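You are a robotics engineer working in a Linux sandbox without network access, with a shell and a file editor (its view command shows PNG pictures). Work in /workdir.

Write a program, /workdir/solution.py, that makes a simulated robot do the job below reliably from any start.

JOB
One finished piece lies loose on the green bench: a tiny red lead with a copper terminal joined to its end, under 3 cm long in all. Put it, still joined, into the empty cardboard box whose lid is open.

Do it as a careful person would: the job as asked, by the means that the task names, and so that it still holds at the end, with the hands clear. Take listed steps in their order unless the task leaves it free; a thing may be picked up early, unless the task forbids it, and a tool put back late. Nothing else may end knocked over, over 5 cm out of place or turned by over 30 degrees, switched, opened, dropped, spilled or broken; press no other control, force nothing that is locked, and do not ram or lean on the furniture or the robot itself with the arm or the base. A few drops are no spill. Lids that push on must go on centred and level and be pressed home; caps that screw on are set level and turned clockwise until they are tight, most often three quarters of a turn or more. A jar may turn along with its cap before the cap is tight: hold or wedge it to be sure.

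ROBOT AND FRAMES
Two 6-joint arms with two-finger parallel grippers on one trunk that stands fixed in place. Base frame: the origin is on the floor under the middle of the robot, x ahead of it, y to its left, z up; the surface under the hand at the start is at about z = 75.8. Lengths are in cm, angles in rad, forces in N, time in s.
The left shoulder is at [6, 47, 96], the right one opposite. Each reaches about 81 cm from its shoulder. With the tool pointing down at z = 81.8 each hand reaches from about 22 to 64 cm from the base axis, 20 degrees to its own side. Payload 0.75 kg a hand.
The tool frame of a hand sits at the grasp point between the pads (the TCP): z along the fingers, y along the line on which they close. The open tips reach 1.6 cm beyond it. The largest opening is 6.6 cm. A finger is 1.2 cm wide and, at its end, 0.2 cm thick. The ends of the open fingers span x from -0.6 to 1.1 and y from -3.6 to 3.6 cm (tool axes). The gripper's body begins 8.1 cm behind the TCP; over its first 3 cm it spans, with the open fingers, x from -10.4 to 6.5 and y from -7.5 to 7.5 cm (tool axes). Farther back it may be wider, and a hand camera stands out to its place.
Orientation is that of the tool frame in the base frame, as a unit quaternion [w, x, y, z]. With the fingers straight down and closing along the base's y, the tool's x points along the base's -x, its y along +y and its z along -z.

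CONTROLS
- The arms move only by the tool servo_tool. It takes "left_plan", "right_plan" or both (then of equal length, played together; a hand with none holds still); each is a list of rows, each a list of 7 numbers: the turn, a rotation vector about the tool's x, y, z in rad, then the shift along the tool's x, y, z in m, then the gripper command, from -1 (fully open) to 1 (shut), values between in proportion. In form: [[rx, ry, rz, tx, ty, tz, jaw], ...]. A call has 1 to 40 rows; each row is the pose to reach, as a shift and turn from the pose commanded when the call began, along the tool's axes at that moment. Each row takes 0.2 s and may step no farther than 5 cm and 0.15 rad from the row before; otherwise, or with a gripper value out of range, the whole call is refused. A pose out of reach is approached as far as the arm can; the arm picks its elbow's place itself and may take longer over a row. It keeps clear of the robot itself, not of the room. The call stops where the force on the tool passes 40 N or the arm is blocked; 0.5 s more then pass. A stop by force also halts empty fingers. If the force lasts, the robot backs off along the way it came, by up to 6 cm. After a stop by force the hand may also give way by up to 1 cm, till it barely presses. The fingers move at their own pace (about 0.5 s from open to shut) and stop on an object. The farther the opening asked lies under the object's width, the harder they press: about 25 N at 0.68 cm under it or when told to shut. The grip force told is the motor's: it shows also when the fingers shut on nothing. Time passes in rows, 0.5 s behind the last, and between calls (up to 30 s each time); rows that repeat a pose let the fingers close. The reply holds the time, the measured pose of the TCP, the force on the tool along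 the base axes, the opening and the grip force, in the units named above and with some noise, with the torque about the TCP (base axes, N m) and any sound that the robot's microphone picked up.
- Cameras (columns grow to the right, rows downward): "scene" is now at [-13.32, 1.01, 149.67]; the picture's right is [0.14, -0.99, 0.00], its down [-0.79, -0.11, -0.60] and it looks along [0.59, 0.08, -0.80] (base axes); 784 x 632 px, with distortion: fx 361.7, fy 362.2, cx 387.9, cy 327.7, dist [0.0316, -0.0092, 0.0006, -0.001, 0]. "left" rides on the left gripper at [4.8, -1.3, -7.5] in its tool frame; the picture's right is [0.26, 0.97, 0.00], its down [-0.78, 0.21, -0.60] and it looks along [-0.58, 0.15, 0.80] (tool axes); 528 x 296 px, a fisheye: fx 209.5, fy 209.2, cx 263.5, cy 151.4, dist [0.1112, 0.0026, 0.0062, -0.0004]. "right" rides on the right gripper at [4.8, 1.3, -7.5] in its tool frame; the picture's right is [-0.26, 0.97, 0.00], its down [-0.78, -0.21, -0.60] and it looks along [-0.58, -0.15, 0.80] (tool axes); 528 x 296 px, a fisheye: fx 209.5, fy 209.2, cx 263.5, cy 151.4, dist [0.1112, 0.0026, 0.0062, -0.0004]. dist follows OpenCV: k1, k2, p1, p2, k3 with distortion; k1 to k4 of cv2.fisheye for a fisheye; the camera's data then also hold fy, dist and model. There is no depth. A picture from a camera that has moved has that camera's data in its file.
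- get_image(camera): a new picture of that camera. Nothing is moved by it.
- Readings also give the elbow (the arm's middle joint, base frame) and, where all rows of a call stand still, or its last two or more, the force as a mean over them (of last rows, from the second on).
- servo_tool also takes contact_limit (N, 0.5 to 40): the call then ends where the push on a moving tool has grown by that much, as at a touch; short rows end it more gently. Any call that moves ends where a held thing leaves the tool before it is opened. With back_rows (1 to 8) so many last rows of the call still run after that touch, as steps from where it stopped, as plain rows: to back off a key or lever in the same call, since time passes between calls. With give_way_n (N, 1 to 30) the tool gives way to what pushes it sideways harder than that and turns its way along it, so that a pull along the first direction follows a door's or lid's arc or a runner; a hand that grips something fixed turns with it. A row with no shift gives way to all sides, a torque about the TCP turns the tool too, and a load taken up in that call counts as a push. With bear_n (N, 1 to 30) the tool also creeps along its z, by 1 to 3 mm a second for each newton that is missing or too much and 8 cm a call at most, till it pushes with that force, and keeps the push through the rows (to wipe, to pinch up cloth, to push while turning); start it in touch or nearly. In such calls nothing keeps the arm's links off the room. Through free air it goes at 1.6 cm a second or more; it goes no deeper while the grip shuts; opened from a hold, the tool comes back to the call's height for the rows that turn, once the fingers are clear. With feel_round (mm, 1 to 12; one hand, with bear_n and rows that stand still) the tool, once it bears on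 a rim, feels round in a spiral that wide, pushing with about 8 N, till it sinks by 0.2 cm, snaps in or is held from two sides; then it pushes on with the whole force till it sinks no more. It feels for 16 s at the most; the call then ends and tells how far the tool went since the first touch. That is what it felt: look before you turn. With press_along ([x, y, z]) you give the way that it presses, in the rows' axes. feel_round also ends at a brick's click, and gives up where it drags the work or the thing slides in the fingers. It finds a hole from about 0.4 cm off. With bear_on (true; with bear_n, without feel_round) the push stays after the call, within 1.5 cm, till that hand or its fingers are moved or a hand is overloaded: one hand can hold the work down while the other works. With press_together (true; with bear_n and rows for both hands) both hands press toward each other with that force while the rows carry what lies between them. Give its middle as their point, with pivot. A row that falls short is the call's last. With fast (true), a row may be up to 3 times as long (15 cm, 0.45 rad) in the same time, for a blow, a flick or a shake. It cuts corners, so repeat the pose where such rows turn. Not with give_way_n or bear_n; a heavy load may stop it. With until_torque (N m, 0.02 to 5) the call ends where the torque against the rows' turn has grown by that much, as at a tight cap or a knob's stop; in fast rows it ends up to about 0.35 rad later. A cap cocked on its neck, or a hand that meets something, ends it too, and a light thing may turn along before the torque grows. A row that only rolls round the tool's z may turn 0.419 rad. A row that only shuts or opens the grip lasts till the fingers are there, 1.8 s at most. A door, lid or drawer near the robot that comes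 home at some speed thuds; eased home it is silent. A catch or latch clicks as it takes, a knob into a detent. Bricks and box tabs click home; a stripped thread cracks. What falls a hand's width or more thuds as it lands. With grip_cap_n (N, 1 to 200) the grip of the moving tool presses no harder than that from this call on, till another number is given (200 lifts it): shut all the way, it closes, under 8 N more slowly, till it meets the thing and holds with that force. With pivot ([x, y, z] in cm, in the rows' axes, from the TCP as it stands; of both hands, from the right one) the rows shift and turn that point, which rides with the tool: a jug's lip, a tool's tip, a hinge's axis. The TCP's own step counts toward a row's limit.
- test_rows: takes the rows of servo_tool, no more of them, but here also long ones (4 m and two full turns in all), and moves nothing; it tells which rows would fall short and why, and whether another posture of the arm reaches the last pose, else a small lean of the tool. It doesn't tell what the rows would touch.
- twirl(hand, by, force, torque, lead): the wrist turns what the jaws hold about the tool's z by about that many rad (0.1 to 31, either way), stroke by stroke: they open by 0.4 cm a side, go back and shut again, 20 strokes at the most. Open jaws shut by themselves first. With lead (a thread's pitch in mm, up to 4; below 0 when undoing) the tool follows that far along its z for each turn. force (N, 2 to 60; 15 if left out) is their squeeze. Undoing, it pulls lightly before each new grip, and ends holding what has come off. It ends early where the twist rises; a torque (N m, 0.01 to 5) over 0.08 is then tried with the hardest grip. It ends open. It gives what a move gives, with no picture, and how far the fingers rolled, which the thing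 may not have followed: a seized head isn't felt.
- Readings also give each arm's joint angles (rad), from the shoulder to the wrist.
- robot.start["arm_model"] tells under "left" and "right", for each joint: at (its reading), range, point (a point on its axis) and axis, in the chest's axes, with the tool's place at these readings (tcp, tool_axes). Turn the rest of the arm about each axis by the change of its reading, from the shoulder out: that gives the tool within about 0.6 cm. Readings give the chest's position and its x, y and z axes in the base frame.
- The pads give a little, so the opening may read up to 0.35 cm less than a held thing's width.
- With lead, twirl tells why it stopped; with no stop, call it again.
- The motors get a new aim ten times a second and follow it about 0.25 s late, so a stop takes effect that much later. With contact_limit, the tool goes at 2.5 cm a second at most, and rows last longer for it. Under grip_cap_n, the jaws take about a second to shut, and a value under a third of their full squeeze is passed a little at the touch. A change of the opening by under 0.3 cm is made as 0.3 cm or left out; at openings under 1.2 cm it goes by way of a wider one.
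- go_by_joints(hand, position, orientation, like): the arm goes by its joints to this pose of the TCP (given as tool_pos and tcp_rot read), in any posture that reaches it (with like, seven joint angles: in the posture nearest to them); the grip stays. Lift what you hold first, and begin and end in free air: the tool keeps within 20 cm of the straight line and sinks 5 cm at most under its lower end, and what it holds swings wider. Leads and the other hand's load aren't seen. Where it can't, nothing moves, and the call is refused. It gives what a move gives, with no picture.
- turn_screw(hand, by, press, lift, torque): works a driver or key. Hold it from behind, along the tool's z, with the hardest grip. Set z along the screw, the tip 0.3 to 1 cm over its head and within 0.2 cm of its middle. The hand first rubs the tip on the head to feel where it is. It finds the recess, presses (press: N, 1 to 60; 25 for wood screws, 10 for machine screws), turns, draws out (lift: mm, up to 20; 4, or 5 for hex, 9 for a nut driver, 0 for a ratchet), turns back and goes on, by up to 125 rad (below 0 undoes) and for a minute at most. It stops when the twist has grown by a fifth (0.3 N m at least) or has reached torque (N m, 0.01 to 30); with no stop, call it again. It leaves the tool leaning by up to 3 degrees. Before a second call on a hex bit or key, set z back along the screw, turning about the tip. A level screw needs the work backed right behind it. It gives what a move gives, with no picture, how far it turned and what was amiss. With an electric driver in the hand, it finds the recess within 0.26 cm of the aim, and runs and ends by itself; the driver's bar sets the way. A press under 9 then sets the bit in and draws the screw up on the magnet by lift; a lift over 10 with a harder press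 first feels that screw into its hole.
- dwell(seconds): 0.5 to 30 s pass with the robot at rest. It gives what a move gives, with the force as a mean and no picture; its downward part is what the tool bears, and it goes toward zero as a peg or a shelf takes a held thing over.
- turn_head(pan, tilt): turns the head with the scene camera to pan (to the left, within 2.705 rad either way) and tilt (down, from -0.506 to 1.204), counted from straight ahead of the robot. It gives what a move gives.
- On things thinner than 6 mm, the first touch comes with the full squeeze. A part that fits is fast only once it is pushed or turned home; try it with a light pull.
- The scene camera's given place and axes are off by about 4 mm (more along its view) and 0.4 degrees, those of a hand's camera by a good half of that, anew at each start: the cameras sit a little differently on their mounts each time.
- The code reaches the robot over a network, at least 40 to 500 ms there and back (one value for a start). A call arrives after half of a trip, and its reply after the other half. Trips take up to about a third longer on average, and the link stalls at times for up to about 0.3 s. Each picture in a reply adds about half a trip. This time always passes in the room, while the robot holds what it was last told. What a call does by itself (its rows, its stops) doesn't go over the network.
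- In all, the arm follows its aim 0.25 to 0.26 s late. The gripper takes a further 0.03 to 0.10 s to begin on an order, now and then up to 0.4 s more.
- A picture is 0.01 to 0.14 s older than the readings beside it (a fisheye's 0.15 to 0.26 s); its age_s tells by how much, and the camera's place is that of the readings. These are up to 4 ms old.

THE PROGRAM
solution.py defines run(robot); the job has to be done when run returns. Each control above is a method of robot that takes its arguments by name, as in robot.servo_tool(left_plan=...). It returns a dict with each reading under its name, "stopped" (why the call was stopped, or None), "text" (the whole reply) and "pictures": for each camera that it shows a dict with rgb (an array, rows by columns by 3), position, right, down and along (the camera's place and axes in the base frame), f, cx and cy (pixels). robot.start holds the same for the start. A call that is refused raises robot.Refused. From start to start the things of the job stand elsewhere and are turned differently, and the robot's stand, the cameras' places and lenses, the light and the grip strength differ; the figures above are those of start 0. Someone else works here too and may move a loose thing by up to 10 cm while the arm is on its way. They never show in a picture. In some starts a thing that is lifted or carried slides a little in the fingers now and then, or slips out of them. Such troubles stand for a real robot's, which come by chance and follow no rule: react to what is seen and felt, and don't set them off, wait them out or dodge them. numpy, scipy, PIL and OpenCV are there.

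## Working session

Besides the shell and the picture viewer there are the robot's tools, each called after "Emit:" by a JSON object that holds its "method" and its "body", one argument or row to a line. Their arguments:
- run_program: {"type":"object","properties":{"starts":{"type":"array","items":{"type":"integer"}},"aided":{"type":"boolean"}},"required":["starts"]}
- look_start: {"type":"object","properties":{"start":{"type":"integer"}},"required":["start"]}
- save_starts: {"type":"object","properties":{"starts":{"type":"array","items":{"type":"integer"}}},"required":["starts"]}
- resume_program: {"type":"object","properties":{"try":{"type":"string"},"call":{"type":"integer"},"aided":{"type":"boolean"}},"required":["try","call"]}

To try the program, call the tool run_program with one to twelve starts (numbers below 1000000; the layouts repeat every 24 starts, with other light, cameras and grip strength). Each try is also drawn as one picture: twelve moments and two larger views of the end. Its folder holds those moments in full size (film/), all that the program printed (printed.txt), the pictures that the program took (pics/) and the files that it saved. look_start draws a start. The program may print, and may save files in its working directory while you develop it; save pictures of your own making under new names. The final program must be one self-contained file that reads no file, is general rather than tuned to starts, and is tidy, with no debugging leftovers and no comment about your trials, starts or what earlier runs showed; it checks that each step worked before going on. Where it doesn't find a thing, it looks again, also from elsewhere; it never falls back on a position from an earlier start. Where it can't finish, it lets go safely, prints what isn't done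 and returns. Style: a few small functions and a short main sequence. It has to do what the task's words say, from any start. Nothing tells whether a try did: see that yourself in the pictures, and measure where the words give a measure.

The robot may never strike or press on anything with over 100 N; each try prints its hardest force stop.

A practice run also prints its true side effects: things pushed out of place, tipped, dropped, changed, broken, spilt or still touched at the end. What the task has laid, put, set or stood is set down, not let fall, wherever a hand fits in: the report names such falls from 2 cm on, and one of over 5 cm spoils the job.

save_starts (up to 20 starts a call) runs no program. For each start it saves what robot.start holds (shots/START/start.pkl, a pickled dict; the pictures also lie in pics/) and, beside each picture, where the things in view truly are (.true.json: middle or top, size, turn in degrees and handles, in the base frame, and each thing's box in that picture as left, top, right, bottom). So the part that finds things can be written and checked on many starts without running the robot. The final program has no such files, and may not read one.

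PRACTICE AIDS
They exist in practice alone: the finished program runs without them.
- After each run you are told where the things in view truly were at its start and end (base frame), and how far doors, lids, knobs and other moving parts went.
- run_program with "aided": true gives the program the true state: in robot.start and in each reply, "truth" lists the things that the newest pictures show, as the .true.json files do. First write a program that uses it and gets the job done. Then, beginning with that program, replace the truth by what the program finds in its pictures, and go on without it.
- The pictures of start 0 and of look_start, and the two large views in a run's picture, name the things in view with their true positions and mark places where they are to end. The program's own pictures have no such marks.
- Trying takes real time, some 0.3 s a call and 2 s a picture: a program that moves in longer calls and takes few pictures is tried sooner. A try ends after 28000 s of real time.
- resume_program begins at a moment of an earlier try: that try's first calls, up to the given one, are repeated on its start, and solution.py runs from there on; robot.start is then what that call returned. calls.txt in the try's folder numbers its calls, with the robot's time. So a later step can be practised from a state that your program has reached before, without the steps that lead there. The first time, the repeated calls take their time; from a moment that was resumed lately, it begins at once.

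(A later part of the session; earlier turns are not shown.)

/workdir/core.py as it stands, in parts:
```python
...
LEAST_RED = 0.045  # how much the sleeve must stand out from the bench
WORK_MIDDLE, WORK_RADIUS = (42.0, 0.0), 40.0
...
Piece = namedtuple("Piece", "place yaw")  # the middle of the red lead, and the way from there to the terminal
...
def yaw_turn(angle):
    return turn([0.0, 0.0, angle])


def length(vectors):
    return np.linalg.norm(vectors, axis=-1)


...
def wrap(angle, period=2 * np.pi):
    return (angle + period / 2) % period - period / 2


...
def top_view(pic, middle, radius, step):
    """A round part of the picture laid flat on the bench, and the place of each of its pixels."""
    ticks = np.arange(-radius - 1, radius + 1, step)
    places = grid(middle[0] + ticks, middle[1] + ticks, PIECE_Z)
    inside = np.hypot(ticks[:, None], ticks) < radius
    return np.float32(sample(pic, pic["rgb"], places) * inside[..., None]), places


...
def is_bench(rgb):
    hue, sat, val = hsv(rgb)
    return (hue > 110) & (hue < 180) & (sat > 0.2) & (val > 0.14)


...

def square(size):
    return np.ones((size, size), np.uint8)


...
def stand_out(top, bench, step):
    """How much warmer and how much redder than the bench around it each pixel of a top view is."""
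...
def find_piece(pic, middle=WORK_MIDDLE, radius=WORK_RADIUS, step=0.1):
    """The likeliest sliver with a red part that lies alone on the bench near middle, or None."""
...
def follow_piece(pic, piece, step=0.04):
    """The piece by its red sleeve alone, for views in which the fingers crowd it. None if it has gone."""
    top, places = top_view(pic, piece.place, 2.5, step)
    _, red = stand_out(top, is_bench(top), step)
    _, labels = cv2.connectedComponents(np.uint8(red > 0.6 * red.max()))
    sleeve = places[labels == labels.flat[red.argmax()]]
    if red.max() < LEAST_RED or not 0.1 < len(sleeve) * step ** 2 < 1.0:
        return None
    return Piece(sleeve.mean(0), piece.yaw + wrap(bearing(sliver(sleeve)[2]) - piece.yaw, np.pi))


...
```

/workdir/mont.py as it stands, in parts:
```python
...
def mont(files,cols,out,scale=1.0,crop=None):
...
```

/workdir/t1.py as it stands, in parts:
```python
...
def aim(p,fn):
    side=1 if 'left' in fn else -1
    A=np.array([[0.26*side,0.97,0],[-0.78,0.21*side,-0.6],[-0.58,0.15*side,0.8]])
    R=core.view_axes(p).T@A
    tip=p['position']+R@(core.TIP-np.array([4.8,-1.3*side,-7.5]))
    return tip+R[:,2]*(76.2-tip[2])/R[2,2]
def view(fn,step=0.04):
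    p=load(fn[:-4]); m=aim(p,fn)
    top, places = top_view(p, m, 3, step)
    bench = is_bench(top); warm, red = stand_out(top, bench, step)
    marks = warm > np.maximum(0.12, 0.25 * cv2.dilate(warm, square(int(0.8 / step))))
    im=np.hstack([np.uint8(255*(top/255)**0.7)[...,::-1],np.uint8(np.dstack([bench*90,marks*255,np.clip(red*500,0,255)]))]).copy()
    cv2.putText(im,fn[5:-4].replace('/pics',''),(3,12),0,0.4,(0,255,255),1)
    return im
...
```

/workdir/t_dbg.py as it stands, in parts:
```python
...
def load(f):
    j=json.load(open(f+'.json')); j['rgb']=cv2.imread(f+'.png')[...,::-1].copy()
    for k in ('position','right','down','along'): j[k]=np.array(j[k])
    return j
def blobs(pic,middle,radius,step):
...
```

```bash
cd /workdir && for s in 11 31 35 25; do echo == $s; cat runs/025_start$s/lines.txt | cut -c1-200; ls runs/025_start$s; done; cat t1.py; cat mont.py
```

```text
== 11
0 a r n1 at -0.44/-0.14 skew 178 dip 22 side -0 gap 0.25 F 14 tilt0 87 tilt 93 bend (0, 0.0) z 79.3 |-|-|-|-
1 b r n1 at -0.29/-0.09 skew 163 dip 15 side 4 gap 0.25 F 17 tilt0 87 tilt 91 bend (0, 0.0) z 79.4 |-|-|-|-
2 c r n1 at -0.33/-0.14 skew -180 dip 21 side 0 gap 0.28 F 9 tilt0 87 tilt 88 bend (0, -1.0) z 79.2 |-|-|-|-
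3 b r n1 at -0.23/-0.13 skew -168 dip 12 side -2 gap 0.30 F 16 tilt0 87 tilt 96 bend (0, 0.0) z 79.4 |-|-|-|-
4 b r n1 at -0.21/-0.20 skew 178 dip 25 side 1 gap 0.25 F 14 tilt0 87 tilt 96 bend (0, 0.0) z 79.5 |-|-|-|-
5 c r n1 at -0.28/-0.15 skew 167 dip 20 side 5 gap 0.00 F 19 tilt0 87 tilt 87 bend (0, 0.0) z 76.3 |-|STOP  the force on the tool passed its limit |-|-
6 c r n1 at -0.47/-0.03 skew -170 dip 12 side -3 gap 0.28 F 9 tilt0 87 tilt 91 bend (0, 1.0) z 79.3 |-|-|-|-
7 a r n1 at -0.15/-0.08 skew -167 dip 13 side -3 gap 0.28 F 8 tilt0 89 tilt 92 bend (0, 0.0) z 79.3 |-|-|-|-
8 c r n1 at -0.27/-0.13 skew 174 dip 16 side 2 gap 0.28 F 8 tilt0 89 tilt 89 bend (0, 0.0) z 79.1 |-|-|-|-
9 a r n1 at -0.32/-0.11 skew 174 dip 13 side 1 gap 0.30 F 8 tilt0 89 tilt 89 bend (0, 0.0) z 79.3 |-|-|-|-
10 a r n1 at -0.45/0.01 skew 175 dip 21 side 2 gap 0.28 F 10 tilt0 89 tilt 89 bend (0, 0.0) z 79.1 |-|-|-|-
11 b r n1 at -0.23/-0.13 skew -167 dip 12 side -3 gap 0.28 F 8 tilt0 89 tilt 89 bend (0, 0.0) z 79.3 |-|-|-|-
close_in failed after 0 touches
12 c r n1 at -0.33/0.10 skew -171 dip 20 side -5 gap 0.28 F 9 tilt0 89 tilt 105 bend (0, 0.0) z 79.4 |-|STOP  the force on the tool passed its limit |-|-
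close_in failed after 0 touches
close_in failed after 0 touches
13 b r n1 at -0.41/-0.06 skew -170 dip 19 side -3 gap 0.25 F 14 tilt0 89 tilt 92 bend (0, 0.0) z 79.2 |-|-|-|-
14 b r n1 at -0.42/0.06 skew 168 dip 21 side 5 gap 0.23 F 18 tilt0 89 tilt 89 bend (0, 0.0) z 79.0 |-|STOP  the force on the tool passed its limit |-|-
close_in failed after 0 touches
close_in failed after 0 touches
calls.txt
film
film.png
lines.txt
log.pkl
pics
printed.txt
solution.py
== 31
0 a r n1 at -0.33/-0.22 skew -172 dip 16 side -1 gap 0.25 F 15 tilt0 87 tilt 89 bend (0, 1.0) z 79.2 |-|-|-|-
1 c r n1 at -0.30/-0.30 skew -171 dip 20 side -3 gap 0.27 F 10 tilt0 87 tilt 88 bend (0, 0.0) z 79.1 |-|-|-|-
2 c r n1 at -0.36/-0.02 skew 176 dip 13 side 1 gap 0.34 F 9 tilt0 87 tilt 87 bend (0, -1.0) z 79.4 |-|-|-|-
3 c r n1 at -0.41/-0.29 skew -179 dip 15 side 0 gap 0.27 F 10 tilt0 87 tilt 95 bend (0, -1.0) z 79.5 |-|-|-|-
4 a r n1 at -0.33/-0.18 skew 175 dip 16 side 2 gap 0.25 F 15 tilt0 87 tilt 95 bend (0, 0.0) z 79.5 |-|-|-|-
5 c r n1 at -0.18/-0.25 skew 175 dip 25 side 3 gap 0.27 F 10 tilt0 87 tilt 91 bend (0, -1.0) z 79.2 |-|-|-|-
6 b r n1 at -0.46/-0.24 skew 175 dip 13 side 2 gap 0.25 F 16 tilt0 87 tilt 96 bend (0, 1.0) z 79.5 |-|-|-|-
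7 c r n1 at -0.16/0.04 skew -168 dip 17 side -4 gap 0.27 F 9 tilt0 87 tilt 89 bend (0, 1.0) z 79.4 |-|-|-|-
8 b r n1 at -0.21/-0.02 skew 178 dip 13 side 1 gap 0.27 F 10 tilt0 89 tilt 89 bend (0, 0.0) z 79.2 |-|-|-|-
9 a r n1 at -0.18/-0.31 skew 173 dip 17 side 4 gap 0.27 F 10 tilt0 89 tilt 89 bend (0, 0.0) z 79.2 |-|-|-|-
10 b r n2 at -0.20/0.00 skew -176 dip 14 side -1 gap 0.29 F 6 tilt0 89 tilt 89 bend (0, 0.0) z 79.2 |-|-|-|-
11 b r n1 at -0.23/0.00 skew -179 dip 16 side 0 gap 0.25 F 13 tilt0 89 tilt 89 bend (0, 0.0) z 79.2 |-|-|-|-
12 a r n1 at -0.40/-0.12 skew 173 dip 12 side 2 gap 0.27 F 8 tilt0 89 tilt 92 bend (0, 0.0) z 79.4 |-|-|-|-
unseen
moved
moved
moved
moved
calls.txt
film
film.png
lines.txt
log.pkl
pics
printed.txt
solution.py
== 35
0 a r n2 at -0.24/0.08 skew -175 dip 19 side -1 gap 0.24 F 18 tilt0 87 tilt 89 bend (0, 1.0) z 79.4 |-|-|-|-
1 a r n1 at -0.28/-0.14 skew 175 dip 18 side 3 gap 0.26 F 16 tilt0 89 tilt 93 bend (0, 0.0) z 79.2 |-|-|-|-
2 c r n1 at -0.23/-0.19 skew 171 dip 19 side 3 gap 0.29 F 9 tilt0 89 tilt 89 bend (0, 0.0) z 79.2 |-|-|-|-
3 c r n1 at -0.39/-0.02 skew -168 dip 18 side -4 gap 0.29 F 8 tilt0 89 tilt 89 bend (0, 0.0) z 79.3 |-|-|-|-
4 b r n2 at -0.46/-0.02 skew -177 dip 24 side 1 gap 0.30 F 5 tilt0 89 tilt 91 bend (0, 0.0) z 79.2 |-|-|-|-
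5 a r n2 at -0.24/-0.11 skew -159 dip 17 side -5 gap 0.00 F 7 tilt0 89 tilt 89 bend (0, 0.0) z 76.2 |-|-|-|-
6 a r n1 at -0.45/-0.22 skew -180 dip 19 side -0 gap 0.26 F 15 tilt0 89 tilt 89 bend (0, 0.0) z 79.2 |-|-|-|-
7 c r n1 at -0.37/-0.13 skew 171 dip 16 side 3 gap 0.27 F 9 tilt0 89 tilt 89 bend (0, 0.0) z 79.2 |-|-|-|-
8 b r n1 at -0.43/-0.06 skew -178 dip 22 side 1 gap 0.29 F 8 tilt0 89 tilt 90 bend (0, 0.0) z 79.1 |-|-|-|-
9 c r n1 at -0.38/-0.10 skew 180 dip 15 side 1 gap 0.29 F 9 tilt0 89 tilt 91 bend (0, 0.0) z 79.1 |-|-|-|-
10 a r n3 at -0.36/-0.05 skew 173 dip 16 side 3 gap 0.26 F 16 tilt0 89 tilt 94 bend (0, 0.0) z 79.2 |-|-|-|-
11 b r n3 at -0.26/-0.07 skew -168 dip 12 side -2 gap 0.26 F 13 tilt0 87 tilt 89 bend (0, -1.0) z 79.4 |-|-|-|-
12 b r n2 at -0.16/0.04 skew -164 dip 23 side -6 gap 0.29 F 8 tilt0 87 tilt 90 bend (0, 0.0) z 79.4 |-|-|-|-
13 b r n1 at -0.33/-0.10 skew 172 dip 16 side 4 gap 0.27 F 10 tilt0 89 tilt 100 bend (0, 0.0) z 79.5 |-|-|-|-
14 c r n1 at -0.31/-0.12 skew 172 dip 17 side 2 gap 0.27 F 8 tilt0 89 tilt 89 bend (0, 0.0) z 79.1 |-|-|-|-
15 a r n1 at -0.40/-0.07 skew -179 dip 12 side 1 gap 0.29 F 8 tilt0 89 tilt 89 bend (0, 0.0) z 79.2 |-|-|-|-
unseen
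lost
calls.txt
film
film.png
lines.txt
log.pkl
pics
printed.txt
solution.py
== 25
0 c r n1 at -0.25/-0.19 skew -174 dip 24 side -3 gap 0.24 F 8 tilt0 87 tilt 90 bend (0, 0.0) z 79.3 |-|-|-|-
1 c r n1 at -0.33/-0.08 skew -177 dip 21 side -1 gap 0.26 F 9 tilt0 87 tilt 87 bend (0, 0.0) z 79.2 |-|-|-|-
2 a r n1 at -0.30/-0.15 skew 168 dip 25 side 6 gap 0.22 F 8 tilt0 87 tilt 90 bend (0, 0.0) z 76.3 |-|-|STOP  the held thing left the tool; the comma|-
3 b r n1 at -0.39/-0.03 skew -165 dip 16 side -4 gap 0.26 F 9 tilt0 90 tilt 89 bend (0, -1.0) z 79.5 |-|-|-|-
4 c r n3 at -0.38/-0.15 skew -173 dip 24 side -3 gap 0.26 F 9 tilt0 87 tilt 88 bend (0, 0.0) z 79.2 |-|-|-|-
5 b r n1 at -0.26/0.04 skew -164 dip 23 side -5 gap 0.26 F 7 tilt0 87 tilt 89 bend (0, 1.0) z 79.1 |-|-|-|-
6 b r n1 at -0.42/-0.05 skew 179 dip 25 side 1 gap 0.26 F 11 tilt0 87 tilt 87 bend (0, 0.0) z 79.2 |-|-|-|-
7 c r n1 at -0.35/0.04 skew -174 dip 20 side -2 gap 0.29 F 8 tilt0 87 tilt 87 bend (0, 0.0) z 79.2 |-|-|-|-
8 b r n1 at -0.29/-0.00 skew 178 dip 24 side 1 gap 0.29 F 9 tilt0 87 tilt 86 bend (0, 0.0) z 79.3 |-|-|-|-
9 b r n1 at -0.31/0.04 skew -165 dip 24 side -6 gap 0.26 F 9 tilt0 87 tilt 89 bend (0, 0.0) z 79.1 |-|STOP  the force on the tool passed its limit |-|-
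10 a r n2 at -0.39/0.03 skew -170 dip 24 side -2 gap 0.29 F 8 tilt0 89 tilt 97 bend (0, 0.0) z 79.6 |-|-|-|-
11 b r n1 at -0.35/-0.17 skew 175 dip 19 side 2 gap 0.26 F 10 tilt0 87 tilt 87 bend (0, 0.0) z 79.3 |-|-|-|-
12 b r n1 at -0.20/-0.01 skew 177 dip 24 side 1 gap 0.29 F 8 tilt0 87 tilt 87 bend (0, 0.0) z 79.2 |-|-|-|-
13 c r n1 at -0.44/-0.18 skew 176 dip 20 side 2 gap 0.29 F 9 tilt0 87 tilt 86 bend (0, 0.0) z 79.4 |-|-|-|-
14 c r n2 at -0.17/0.03 skew -174 dip 14 side -1 gap 0.26 F 9 tilt0 87 tilt 88 bend (0, 0.0) z 79.6 |-|-|-|-
15 c r n1 at -0.36/0.21 skew -172 dip 12 side -2 gap 0.34 F 8 tilt0 87 tilt 86 bend (0, 0.0) z 79.3 |-|-|-|-
16 a r n1 at -0.23/0.10 skew 168 dip 21 side 4 gap 0.26 F 9 tilt0 87 tilt 89 bend (0, 2.0) z 79.3 |-|-|-|-
17 c r n2 at -0.20/-0.02 skew 167 dip 13 side 3 gap 0.26 F 8 tilt0 87 tilt 87 bend (0, 0.0) z 79.4 |-|-|-|-
calls.txt
film
film.png
lines.txt
log.pkl
pics
printed.txt
solution.py
from t_dbg import *
import core
from mont import mont
def aim(p,fn):
    side=1 if 'left' in fn else -1
    A=np.array([[0.26*side,0.97,0],[-0.78,0.21*side,-0.6],[-0.58,0.15*side,0.8]])
    R=core.view_axes(p).T@A
    tip=p['position']+R@(core.TIP-np.array([4.8,-1.3*side,-7.5]))
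    return tip+R[:,2]*(76.2-tip[2])/R[2,2]
def view(fn,step=0.04):
    p=load(fn[:-4]); m=aim(p,fn)
    top, places = top_view(p, m, 3, step)
    bench = is_bench(top); warm, red = stand_out(top, bench, step)
    marks = warm > np.maximum(0.12, 0.25 * cv2.dilate(warm, square(int(0.8 / step))))
    im=np.hstack([np.uint8(255*(top/255)**0.7)[...,::-1],np.uint8(np.dstack([bench*90,marks*255,np.clip(red*500,0,255)]))]).copy()
    cv2.putText(im,fn[5:-4].replace('/pics',''),(3,12),0,0.4,(0,255,255),1)
    return im
if __name__=='__main__':
    L='''011_start13/pics/059_right 011_start13/pics/097_right 017_start11/pics/072_right 017_start11/pics/075_right 017_start11/pics/197_right 017_start13/pics/027_right 017_start13/pics/091_right 018_start11/pics/066_right 018_start11/pics/072_right 019_start1/pics/176_right 019_start11/pics/070_right 019_start13/pics/029_right 019_start13/pics/239_right 019_start3/pics/143_left 019_start6/pics/028_right 019_start6/pics/075_right'''.split()
    mont([view('runs/'+n+'.png') for n in L],4,'v/a.png',1.0)
import cv2,numpy as np,sys
def mont(files,cols,out,scale=1.0,crop=None):
    ims=[]
    for f in files:
        im=cv2.imread(f) if isinstance(f,str) else f
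        if crop: im=im[crop[1]:crop[3],crop[0]:crop[2]]
        im=cv2.resize(im,None,fx=scale,fy=scale,interpolation=cv2.INTER_CUBIC)
        if isinstance(f,str): cv2.putText(im,f[-32:],(3,14),0,0.45,(0,255,255),1)
        ims.append(im)
    h=max(i.shape[0] for i in ims); w=max(i.shape[1] for i in ims)
    rows=(len(ims)+cols-1)//cols
    M=np.zeros((rows*h,cols*w,3),np.uint8)
    for k,i in enumerate(ims): M[k//cols*h:k//cols*h+i.shape[0],k%cols*w:k%cols*w+i.shape[1]]=i
    cv2.imwrite(out,M)
```

```bash
cd /workdir && for s in 11 31 35; do echo == $s; ls runs/025_start$s/pics | grep png | tail -22 | tr '\n' ' '; echo; tail -12 runs/025_start$s/calls.txt | cut -c1-250; done; grep -n -i "stop\|limit" runs/025_start11/calls.txt | cut -c1-400; cat t_dbg.py
```

```text
== 11
390_right.png 392_right.png 394_right.png 395_right.png 398_right.png 400_right.png 408_right.png 414_right.png 416_right.png 418_right.png 419_right.png 422_right.png 424_right.png 432_right.png 438_right.png 440_right.png 446_scene.png 448_right.png 450_right.png 452_right.png 453_right.png 455_right.png 
401 426.5 s servo_tool
402 427.6 s turn_head
403 427.8 s get_image
404 432.3 s servo_tool
405 432.4 s get_image
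406 434.1 s servo_tool
407 434.3 s get_image
408 435.8 s servo_tool
409 435.9 s get_image
410 436.2 s get_image
411 438.1 s servo_tool
412 438.2 s get_image
== 31
311_right.png 314_right.png 315_right.png 319_right.png 322_right.png 329_right.png 335_right.png 338_right.png 340_right.png 341_right.png 343_right.png 345_right.png 350_right.png 357_right.png 362_scene.png 364_right.png 367_scene.png 369_right.png 372_scene.png 374_right.png 377_scene.png 379_right.png 
327 394.0 s servo_tool
328 394.3 s get_image
329 397.0 s servo_tool
330 398.3 s turn_head
331 398.5 s get_image
332 403.2 s servo_tool
333 403.4 s get_image
334 406.1 s servo_tool
335 407.4 s turn_head
336 407.6 s get_image
337 412.4 s servo_tool
338 412.6 s get_image
== 35
432_right.png 434_right.png 436_right.png 443_right.png 450_right.png 452_right.png 454_right.png 455_right.png 458_right.png 460_right.png 468_right.png 475_right.png 477_right.png 479_right.png 480_right.png 482_right.png 484_right.png 489_right.png 496_right.png 501_scene.png 503_scene.png 505_scene.png 
450 457.3 s servo_tool
451 458.9 s servo_tool
452 459.1 s get_image
453 460.0 s servo_tool
454 462.6 s servo_tool
455 464.7 s servo_tool
456 465.8 s turn_head
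457 465.9 s get_image
458 468.1 s turn_head
459 468.2 s get_image
460 470.4 s turn_head
461 470.5 s get_image
import json,sys,cv2,numpy as np
from core import *
def load(f):
    j=json.load(open(f+'.json')); j['rgb']=cv2.imread(f+'.png')[...,::-1].copy()
    for k in ('position','right','down','along'): j[k]=np.array(j[k])
    return j
def blobs(pic,middle,radius,step):
    top, places = top_view(pic, middle, radius, step)
    bench = is_bench(top)
    warm, red = stand_out(top, bench, step)
    b = np.uint8(warm > np.maximum(0.12, 0.3 * cv2.dilate(warm, square(int(0.8 / step)))))
    b = cv2.morphologyEx(b, cv2.MORPH_CLOSE, square(int(0.15 / step) * 2 + 1))
    _, labels, stats, _ = cv2.connectedComponentsWithStats(b)
    out=[]
    for label in range(1,len(stats)):
        blob = labels == label
        if blob.sum()<10: continue
        points, redness = places[blob], red[blob]
        spreads, axes = np.linalg.eigh(np.cov(points[:, :2].T))
        width, size = np.sqrt(12 * np.abs(spreads))
        distance = cv2.distanceTransform(np.uint8(~blob), cv2.DIST_L2, 3) * step
        out.append('area %.2f size %.2f width %.2f red %.3f ring %.2f at %s'%(blob.sum()*step**2,size,width,redness.max(),bench[(distance > 0.4) & (distance < 0.9)].mean(),points.mean(0).round(1)))
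    return out,np.hstack([np.uint8(top)[...,::-1],cv2.cvtColor(b*255,cv2.COLOR_GRAY2BGR),cv2.cvtColor(np.uint8(bench)*255,cv2.COLOR_GRAY2BGR)])
```

```bash
cd /workdir && python -c "
from mont import mont
import cv2
L=['runs/025_start31/pics/357_right.png','runs/025_start31/pics/364_right.png','runs/025_start35/pics/489_right.png','runs/025_start35/pics/496_right.png','runs/025_start11/pics/453_right.png','runs/025_start11/pics/455_right.png']
mont(L,2,'v/a.png',1.4)
"
```

```text
(no output)
```

View /workdir/v/a.png

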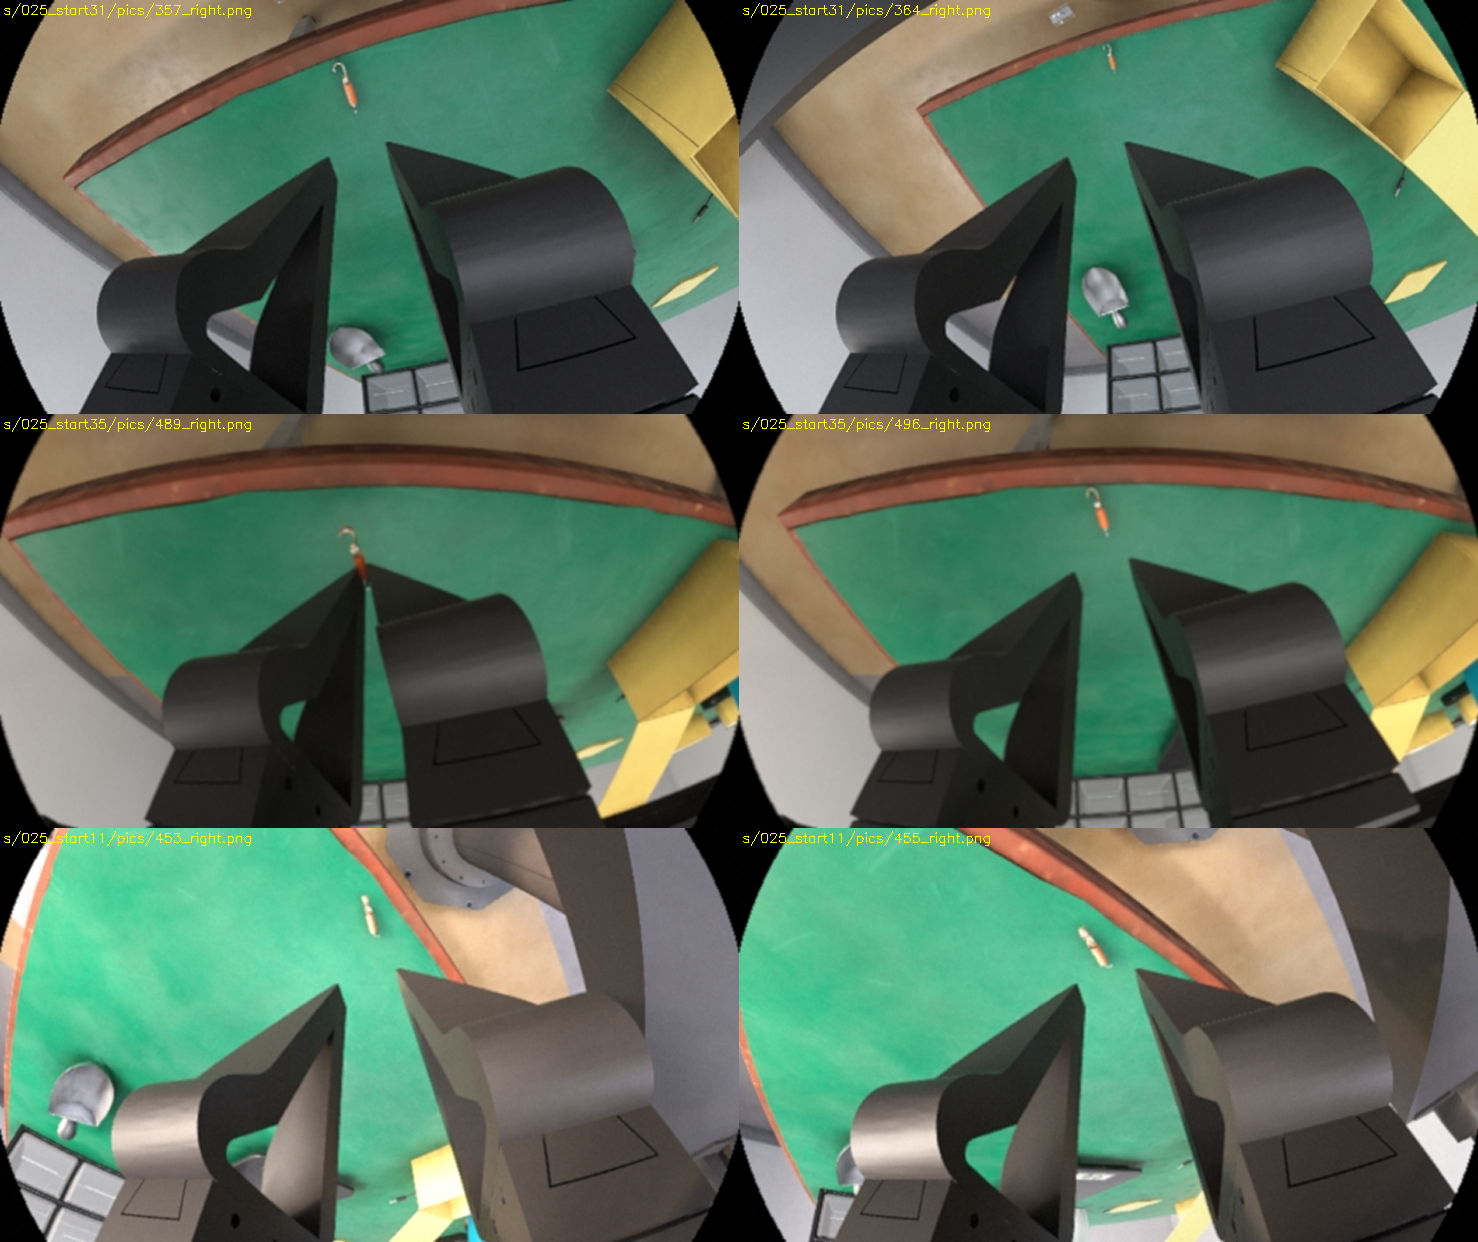

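```bash
cd /workdir && cat > t2.py <<'E'
from t1 import *
import core
ims=[]
for fn,r,st,m in (('runs/025_start31/pics/357_right.png',5,0.04,None),('runs/025_start31/pics/364_right.png',7,0.04,None),('runs/025_start35/pics/496_right.png',5,0.04,None),('runs/025_start35/pics/501_scene.png',7,0.1,(27,-12)),('runs/025_start11/pics/455_right.png',2.5,0.04,None)):
    p=load(fn[:-4]); m=aim(p,fn) if m is None else m
    o,im=blobs(p,m,r,st); print(fn,m,find_piece(p,m,r,st)); print('\n'.join(o))
    ims.append(cv2.resize(im,(900,300)))
mont(ims,2,'v/a.png',0.85)
E
python t2.py; python - <<'E'
import json,glob
for s in range(24):
    t=json.load(open(f'/workdir/shots/{s}/pics/000_scene.true.json'))
    t=t if isinstance(t,list) else t.get('things',t)
    print(s,[ (x['name'][-8:],x['centre'][:2]) for x in t if x['name'] in('joined red lead',)], [(x['name'],x.get('centre',x.get('top')),x['size'],x.get('yaw')) for x in t if 'bench' in x['name']])
E
```

```text
runs/025_start31/pics/357_right.png [28.55717974 -9.51696698 76.2       ] None
area 3.76 size 6.06 width 2.73 red 0.390 ring 0.54 at [25.6 -9.7 76.2]
runs/025_start31/pics/364_right.png [ 27.45535943 -10.0874126   76.2       ] None
area 6.67 size 11.33 width 2.26 red 0.319 ring 0.52 at [ 25.1 -10.2  76.2]
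runs/025_start35/pics/496_right.png [ 27.81756885 -14.59271483  76.2       ] None
area 3.74 size 7.06 width 2.62 red 0.555 ring 0.53 at [ 25.7 -14.6  76.2]
runs/025_start35/pics/501_scene.png (27, -12) None
area 5.58 size 12.99 width 2.59 red 0.237 ring 0.54 at [ 26.8 -12.8  76.2]
runs/025_start11/pics/455_right.png [ 27.40066493 -17.09652596  76.2       ] Piece(place=array([ 27.74088778, -17.29925576,  76.2       ]), yaw=np.float64(-2.030393009809038))
area 1.28 size 3.45 width 0.36 red 0.273 ring 0.40 at [ 26.  -17.   76.2]
area 1.22 size 2.59 width 0.47 red 0.265 ring 0.97 at [ 27.6 -17.6  76.2]
0 [('red lead', [38.1, -4.9])] []
1 [] []
2 [('red lead', [28.1, -9.9])] []
3 [('red lead', [33.1, -4.9])] []
4 [] []
5 [] []
6 [] []
7 [('red lead', [33.1, -9.9])] []
8 [] []
9 [('red lead', [33.1, -4.9])] []
10 [('red lead', [28.1, -9.9])] []
11 [('red lead', [33.1, -14.9])] []
12 [] []
13 [('red lead', [33.1, -14.9])] []
14 [] []
15 [('red lead', [33.1, -9.9])] []
16 [('red lead', [28.1, -4.9])] []
17 [] []
18 [] []
19 [] []
20 [] []
21 [] []
22 [] []
23 [('red lead', [33.1, -4.9])] []
```

View /workdir/v/a.png

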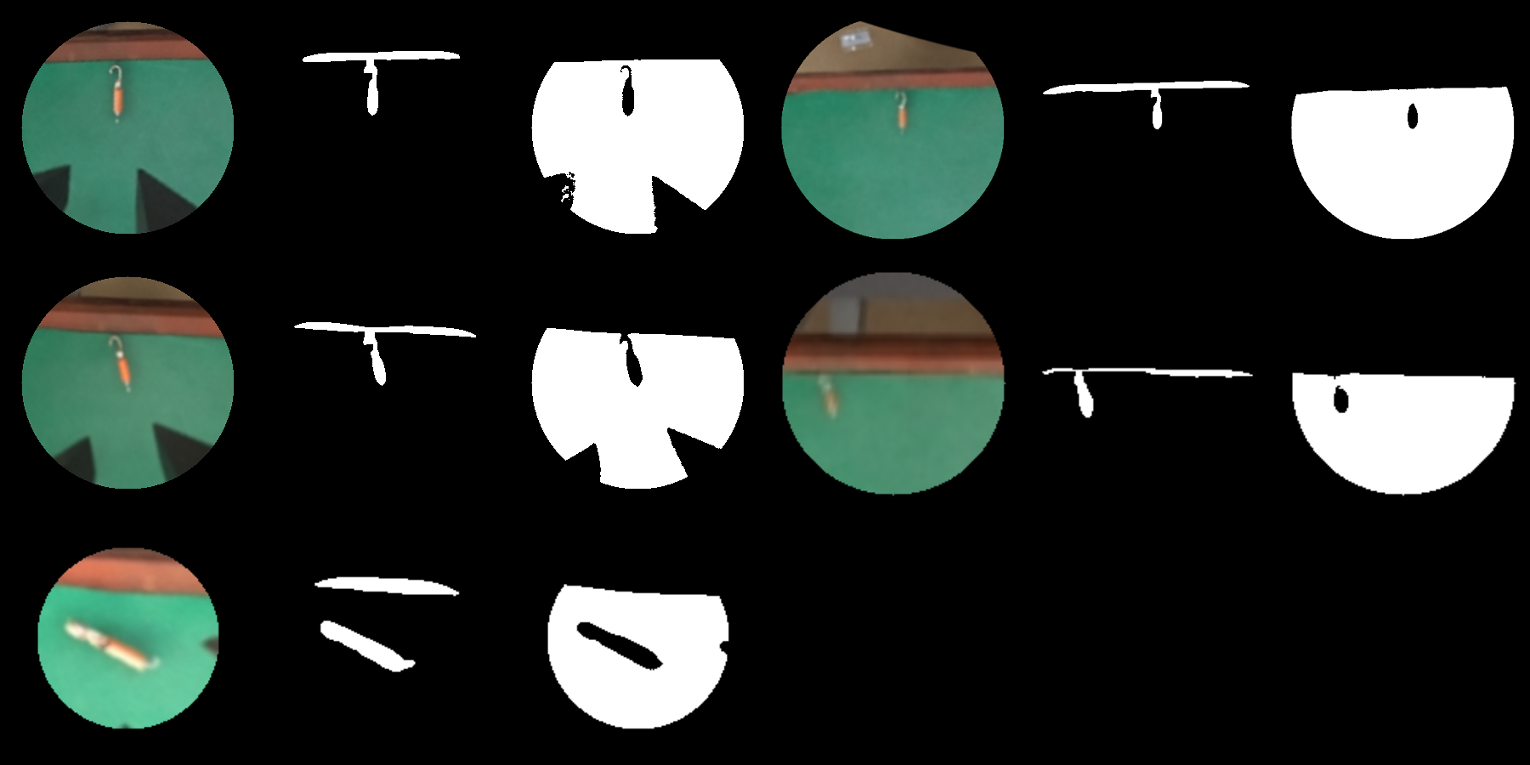

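```bash
cd /workdir && cp core.py core_v5.py && python - <<'E'
s=open('core.py').read()
s=s.replace("""    warm, red = stand_out(top, bench, step)
    blobs = np.uint8(warm > np.maximum(0.12, 0.3 * cv2.dilate(warm, square(int(0.8 / step)))))
""","""    warm, red = stand_out(top, bench, step)
    bulky = cv2.dilate(cv2.erode(np.uint8(~bench), square(1.5 / step)), square(2.0 / step))
    warm[bulky > 0] = 0
    blobs = np.uint8(warm > np.maximum(0.12, 0.3 * cv2.dilate(warm, square(0.8 / step))))
""")
s=s.replace("square(int(0.15 / step) * 2 + 1))","square(0.3 / step))")
s=s.replace("""def square(size):
    return np.ones((size, size), np.uint8)""","""def square(size):
    return np.ones([int(size / 2) * 2 + 1] * 2, np.uint8)""")
s=s.replace("""    _, labels = cv2.connectedComponents(np.uint8(red > 0.6 * red.max()))
    sleeve = places[labels == labels.flat[red.argmax()]]
    if red.max() < LEAST_RED or not""","""    peak = np.argmax(red / (1 + length(places - piece.place) ** 2))
    _, labels = cv2.connectedComponents(np.uint8(red > 0.6 * cv2.dilate(red, square(1.2 / step)).flat[peak]))
    sleeve = places[labels == labels.flat[peak]]
    if red.flat[peak] < LEAST_RED or not""")
open('core.py','w').write(s)
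E
cat > t3.py <<'E'
import pickle,glob,numpy as np,core,core_v5,time
np.set_printoptions(suppress=True,precision=2)
def f(p): return None if p is None else (p.place[:2].round(2).tolist(),round(np.degrees(p.yaw)))
def diff(a,b,t=0.1): return (a is None)!=(b is None) or (a is not None and (core.length(a.place-b.place)>t or abs(core.wrap(a.yaw-b.yaw))>0.08))
n=0
for s in range(40):
    st=pickle.load(open(f'shots/{s}/start.pkl','rb')); p=st['pictures']['scene']
    a,b=core.find_piece(p),core_v5.find_piece(p); n+=a is not None
    if diff(a,b): print('shot',s,f(a),f(b))
print(n,'found')
from t1 import aim,load
import json
cnt=[0,0,0,0]
for fn in sorted(glob.glob('runs/020*/pics/*.png')+glob.glob('runs/025*/pics/*.png')):
    p=load(fn[:-4])
    if 'scene' in fn:
        a,b=core.find_piece(p),core_v5.find_piece(p); cnt[0]+=1
        if diff(a,b): print(fn,f(a),f(b))
        continue
    m=aim(p,fn)
    if not np.all(np.abs(m)<100): continue
    a,b=core.find_piece(p,m,7,0.04),core_v5.find_piece(p,m,7,0.04); cnt[1]+=1
    if diff(a,b): cnt[2]+=1; print(fn,'z %.0f'%p['position'][2],f(a),f(b))
    g=a or b or core.Piece(m,np.pi)
    if p['position'][2]<76+14:
        g=core.Piece(g.place+np.r_[np.random.normal(size=2)*0.3,0],g.yaw)
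        a,b=core.follow_piece(p,g),core_v5.follow_piece(p,g)
        if diff(a,b,0.05): cnt[3]+=1; print(fn,'FOLLOW z %.0f'%p['position'][2],f(a),f(b))
print(cnt)
E
time python t3.py > t3.out 2>&1; wc -l t3.out; tail -1 t3.out; grep -v FOLLOW t3.out | grep -v "z 8[0-7]" | cut -c1-130 | head -50; echo; grep FOLLOW t3.out | cut -c1-130| head -40
```

```text
26 t3.out
[108, 879, 9, 12]
40 found
runs/025_start11/pics/389_right.png z 93 ([27.78, -15.61], 58) ([27.78, -15.61], -121)
runs/025_start31/pics/357_right.png z 90 ([27.25, -9.97], -178) None
runs/025_start31/pics/364_right.png z 103 ([26.82, -9.47], -179) None
runs/025_start31/pics/369_right.png z 103 ([26.86, -9.47], -179) None
runs/025_start31/pics/374_right.png z 102 ([26.83, -9.48], 180) None
runs/025_start31/pics/379_right.png z 102 ([26.82, -9.46], 180) None
runs/025_start35/pics/496_right.png z 89 ([27.21, -14.77], -164) None
runs/025_start35/pics/501_scene.png ([28.11, -15.89], -165) None
runs/025_start35/pics/503_scene.png ([27.9, -15.61], -168) None
runs/025_start35/pics/505_scene.png ([28.2, -16.16], -166) None
[108, 879, 9, 12]

runs/020_start20/pics/022_left.png FOLLOW z 83 ([44.55, -1.33], 144) ([45.82, 0.99], 178)
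runs/020_start20/pics/029_left.png FOLLOW z 83 ([44.32, -0.87], -39) ([45.78, 1.1], -7)
runs/020_start20/pics/039_left.png FOLLOW z 83 ([44.46, -1.1], -37) ([45.87, 0.99], 44)
runs/025_start11/pics/138_right.png FOLLOW z 86 None ([32.93, -13.34], 182)
runs/025_start11/pics/395_right.png FOLLOW z 86 ([28.34, -15.99], -121) None
runs/025_start11/pics/416_right.png FOLLOW z 88 ([28.3, -17.25], -109) None
runs/025_start11/pics/418_right.png FOLLOW z 86 ([28.32, -17.32], -113) None
runs/025_start11/pics/438_right.png FOLLOW z 88 ([27.96, -17.36], -114) ([26.13, -17.3], -94)
runs/025_start11/pics/455_right.png FOLLOW z 87 ([27.76, -17.23], -118) None
runs/025_start25/pics/035_right.png FOLLOW z 85 None ([36.64, -9.58], 186)
runs/025_start25/pics/479_right.png FOLLOW z 86 None ([30.94, -11.42], -133)
runs/025_start35/pics/044_right.png FOLLOW z 86 None ([34.73, -14.17], 177)
real	2m14.774s
user	2m10.366s
sys	0m7.083s
```

```bash
cd /workdir && python - <<'E'
s=open('core.py').read()
s=s.replace("""    peak = np.argmax(red / (1 + length(places - piece.place) ** 2))
    _, labels = cv2.connectedComponents(np.uint8(red > 0.6 * cv2.dilate(red, square(1.2 / step)).flat[peak]))
""","""    peak = np.argmax(red / (1 + (length(places - piece.place) / 1.5) ** 4))
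    _, labels = cv2.connectedComponents(np.uint8(red > 0.6 * red.flat[peak]))
""")
open('core.py','w').write(s)
from t1 import *
L='025_start11/pics/389_right 025_start11/pics/138_right 025_start25/pics/035_right 025_start25/pics/479_right 025_start35/pics/044_right 020_start20/pics/022_left'.split()
mont([view('runs/'+n+'.png') for n in L],2,'v/a.png',1.5)
E
sed -i 's/^for s in range(40)/for s in range(0)/' t3.py; python t3.py | grep FOLLOW | cut -c1-130
```

```text
runs/020_start20/pics/037_left.png FOLLOW z 83 ([44.38, -0.94], -40) ([44.74, -1.25], -39)
runs/020_start20/pics/039_left.png FOLLOW z 83 ([44.47, -1.11], -37) ([45.86, 0.99], 50)
runs/020_start20/pics/062_left.png FOLLOW z 83 ([44.32, -1.12], -42) ([46.17, 0.89], -121)
runs/025_start11/pics/138_right.png FOLLOW z 86 None ([32.94, -13.34], 183)
runs/025_start11/pics/374_right.png FOLLOW z 88 ([28.13, -15.84], -122) None
runs/025_start11/pics/377_right.png FOLLOW z 87 ([28.08, -15.9], -118) None
runs/025_start11/pics/414_right.png FOLLOW z 88 ([28.04, -16.82], -109) None
runs/025_start11/pics/416_right.png FOLLOW z 88 ([28.3, -17.25], -108) None
runs/025_start11/pics/438_right.png FOLLOW z 88 ([27.96, -17.35], -115) None
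runs/025_start11/pics/440_right.png FOLLOW z 88 ([27.85, -16.99], -117) None
runs/025_start11/pics/455_right.png FOLLOW z 87 ([27.76, -17.22], -117) None
runs/025_start21/pics/048_right.png FOLLOW z 87 None ([29.5, -15.22], 160)
runs/025_start25/pics/035_right.png FOLLOW z 85 None ([36.71, -9.58], 186)
runs/025_start25/pics/064_right.png FOLLOW z 86 None ([35.7, -9.42], 187)
runs/025_start7/pics/201_right.png FOLLOW z 86 ([31.29, -8.76], 128) ([32.11, -10.26], 122)
```

View /workdir/v/a.png

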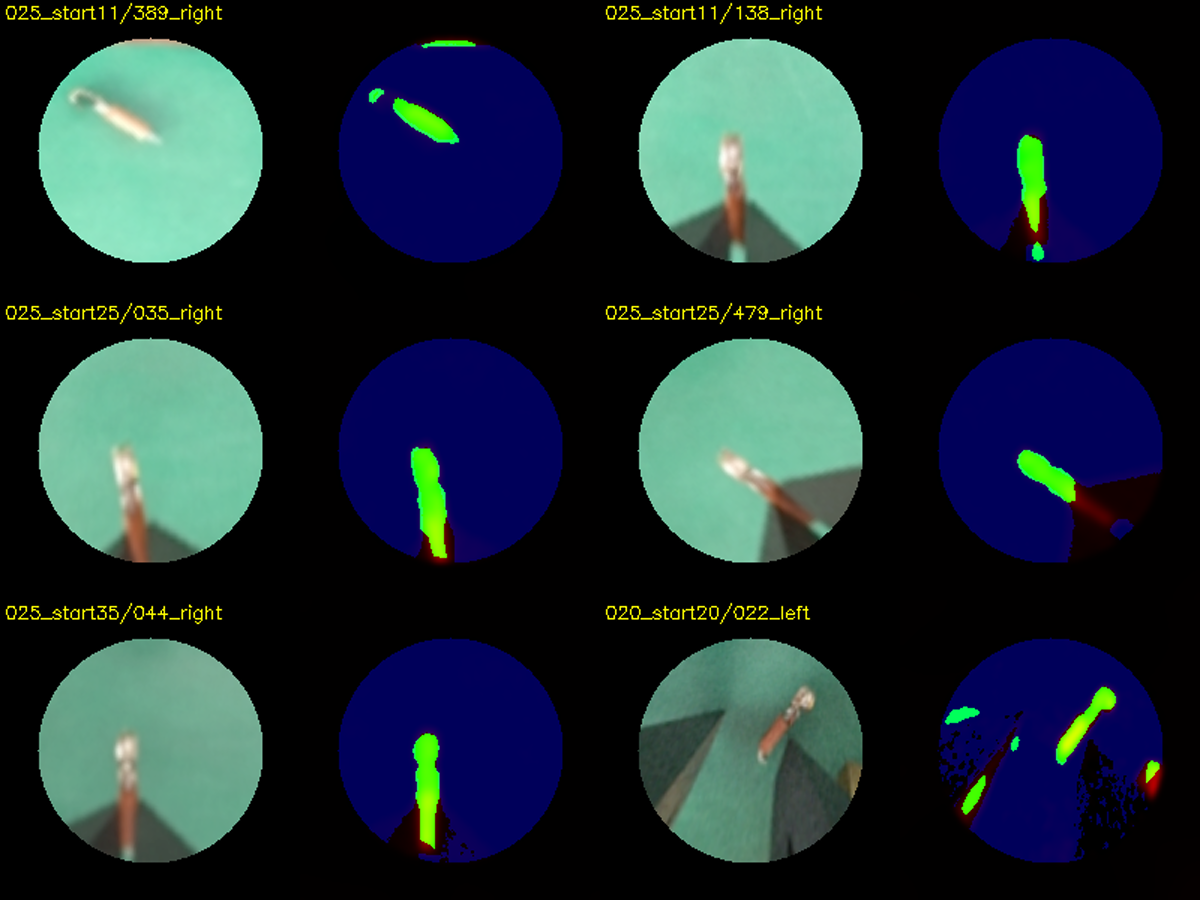

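```bash
cd /workdir && cat > t4.py <<'E'
import pickle,glob,numpy as np,core
from core import *
from t1 import aim,load
from multiprocessing import Pool
def cues(pic, middle=WORK_MIDDLE, radius=WORK_RADIUS, step=0.1):
    pc=find_piece(pic,middle,radius,step)
    if not pc: return None
    top, places = top_view(pic, pc.place, 4, step)
    bench = is_bench(top)
    warm, red = stand_out(top, bench, step)
    rel=(places-pc.place)@yaw_turn(pc.yaw)
    out=[]
    for lo,hi,w in ((1.0,1.9,0.4),(1.1,1.8,0.3)):
      for img in (np.abs(warm),np.maximum(warm,0)):
        m=(np.abs(rel[...,1])<w)&(np.abs(rel[...,0])>lo)&(np.abs(rel[...,0])<hi)
        out.append((img[m&(rel[...,0]>0)].mean(),img[m&(rel[...,0]<0)].mean()))
    return np.array(out)
def job(fn):
    p=load(fn[:-4])
    if 'scene' in fn: return fn,p['position'][2],cues(p)
    m=aim(p,fn)
    if not np.all(np.abs(m)<100) or p['position'][2]<90: return fn,0,None
    return fn,p['position'][2],cues(p,m,7,0.04)
if __name__=='__main__':
    cv2.setNumThreads(1)
    fns=sorted(glob.glob('shots/*/pics/000_scene.png')+glob.glob('runs/01[0-9]*/pics/*.png')+glob.glob('runs/02*/pics/*.png'))
    R=[r for r in Pool(4).map(job,fns,20) if r[2] is not None]
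    pickle.dump(R,open('t4.pkl','wb'))
    print(len(R))
    np.set_printoptions(suppress=True,precision=2)
    for k in range(4):
        d=np.array([(r[2][k,0]-r[2][k,1])/(r[2][k].sum()+1e-6) for r in R]); print(k,np.percentile(d,[0,1,2,5,10,50]))
    for r in R:
        if (r[2][:,0]<1.3*r[2][:,1]).any(): print(r[0],round(r[1]),r[2].ravel())
E
nproc; time python t4.py
```

```text
2
550
0 [-0.93 -0.72 -0.56  0.03  0.39  0.81]
1 [-0.94 -0.77 -0.47  0.28  0.49  0.88]
2 [-0.93 -0.75 -0.63  0.14  0.49  0.87]
3 [-0.98 -0.83 -0.63  0.31  0.58  0.94]
runs/010_start12/pics/016_scene.png 150 [0.11 0.12 0.11 0.02 0.14 0.11 0.13 0.01]
runs/010_start2/pics/016_scene.png 150 [0.23 0.27 0.23 0.27 0.3  0.28 0.3  0.28]
runs/011_start13/pics/080_scene.png 150 [0.02 0.05 0.02 0.04 0.02 0.05 0.01 0.04]
runs/017_start1/pics/217_scene.png 150 [0.02 0.06 0.01 0.05 0.02 0.05 0.01 0.05]
runs/017_start1/pics/219_right.png 102 [0.01 0.12 0.01 0.1  0.01 0.12 0.01 0.1 ]
runs/017_start1/pics/222_scene.png 150 [0.02 0.07 0.01 0.06 0.01 0.07 0.01 0.06]
runs/017_start1/pics/224_right.png 102 [0.01 0.26 0.01 0.25 0.01 0.26 0.01 0.25]
runs/017_start1/pics/227_scene.png 150 [0.02 0.06 0.01 0.05 0.01 0.06 0.01 0.06]
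runs/018_start11/pics/178_scene.png 150 [0.02 0.1  0.   0.09 0.02 0.09 0.   0.08]
runs/018_start11/pics/187_scene.png 151 [0.02 0.15 0.   0.14 0.01 0.15 0.   0.15]
runs/018_start11/pics/189_scene.png 149 [0.02 0.11 0.01 0.09 0.02 0.09 0.   0.08]
runs/018_start6/pics/133_scene.png 150 [0.03 0.03 0.01 0.01 0.03 0.03 0.01 0.01]
runs/018_start6/pics/139_scene.png 150 [0.03 0.03 0.01 0.01 0.03 0.03 0.01 0.01]
runs/018_start6/pics/145_scene.png 150 [0.03 0.03 0.01 0.01 0.02 0.03 0.01 0.01]
runs/019_start1/pics/233_scene.png 150 [0.02 0.03 0.   0.   0.02 0.03 0.   0.  ]
runs/019_start1/pics/235_scene.png 151 [0.02 0.04 0.   0.   0.02 0.04 0.   0.  ]
runs/019_start1/pics/237_scene.png 149 [0.02 0.05 0.   0.   0.02 0.05 0.   0.  ]
runs/019_start11/pics/218_right.png 102 [0.06 0.05 0.05 0.02 0.07 0.04 0.07 0.  ]
runs/019_start11/pics/228_right.png 103 [0.07 0.06 0.06 0.03 0.08 0.05 0.08 0.01]
runs/019_start11/pics/230_right.png 97 [0.08 0.09 0.07 0.06 0.09 0.06 0.08 0.03]
runs/019_start11/pics/240_right.png 97 [0.08 0.08 0.08 0.05 0.1  0.05 0.1  0.02]
runs/020_start16/pics/027_scene.png 150 [0.02 0.18 0.01 0.   0.02 0.2  0.   0.  ]
runs/020_start18/pics/026_scene.png 150 [0.07 0.23 0.06 0.   0.06 0.24 0.06 0.  ]
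runs/020_start2/pics/027_scene.png 150 [0.06 0.09 0.04 0.06 0.05 0.09 0.03 0.08]
runs/020_start23/pics/000_scene.png 148 [0.04 0.03 0.03 0.03 0.04 0.03 0.04 0.03]
runs/020_start6/pics/027_scene.png 150 [0.17 0.15 0.17 0.   0.18 0.15 0.18 0.  ]
runs/020_start8/pics/029_scene.png 150 [0.11 0.12 0.11 0.   0.13 0.12 0.13 0.  ]
runs/020_start9/pics/011_scene.png 150 [0.13 0.13 0.13 0.01 0.16 0.14 0.16 0.  ]
runs/025_start11/pics/364_scene.png 150 [0.01 0.05 0.01 0.03 0.   0.05 0.   0.03]
runs/025_start11/pics/367_right.png 103 [0.02 0.06 0.01 0.04 0.01 0.06 0.01 0.05]
runs/025_start11/pics/383_scene.png 150 [0.01 0.05 0.01 0.03 0.   0.05 0.   0.04]
runs/025_start11/pics/389_right.png 93 [0.02 0.07 0.02 0.05 0.02 0.09 0.02 0.07]
shots/23/pics/000_scene.png 148 [0.04 0.03 0.03 0.03 0.04 0.03 0.04 0.03]
real	0m40.072s
user	1m12.586s
sys	0m5.966s
```

```bash
cd /workdir && python - <<'E'
from t1 import *
import core
L='010_start2/pics/016_scene 011_start13/pics/080_scene 017_start1/pics/217_scene 017_start1/pics/219_right 017_start1/pics/224_right 018_start11/pics/178_scene 018_start11/pics/187_scene 018_start6/pics/133_scene 019_start1/pics/233_scene 020_start16/pics/027_scene 020_start2/pics/027_scene 020_start23/pics/000_scene 025_start11/pics/364_scene 025_start11/pics/367_right 019_start11/pics/230_right'.split()
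ims=[]
for n in L:
    fn='runs/'+n+'.png'; p=load(fn[:-4])
    pc=find_piece(p) if 'scene' in n else find_piece(p,aim(p,fn),7,0.04)
    top,pl=top_view(p,pc.place,3,0.03)
    im=np.uint8(255*(top/255)**0.8)[...,::-1].copy(); c=im.shape[0]//2
    cv2.arrowedLine(im,(25,50),(int(25+20*np.sin(pc.yaw)),int(50+20*np.cos(pc.yaw))),(0,255,255),1,tipLength=0.4)
    cv2.putText(im,n.replace('/pics',''),(3,12),0,0.45,(0,255,255),1); ims.append(im)
mont(ims,5,'v/a.png',1.0)
E
```

```text
(no output)
```

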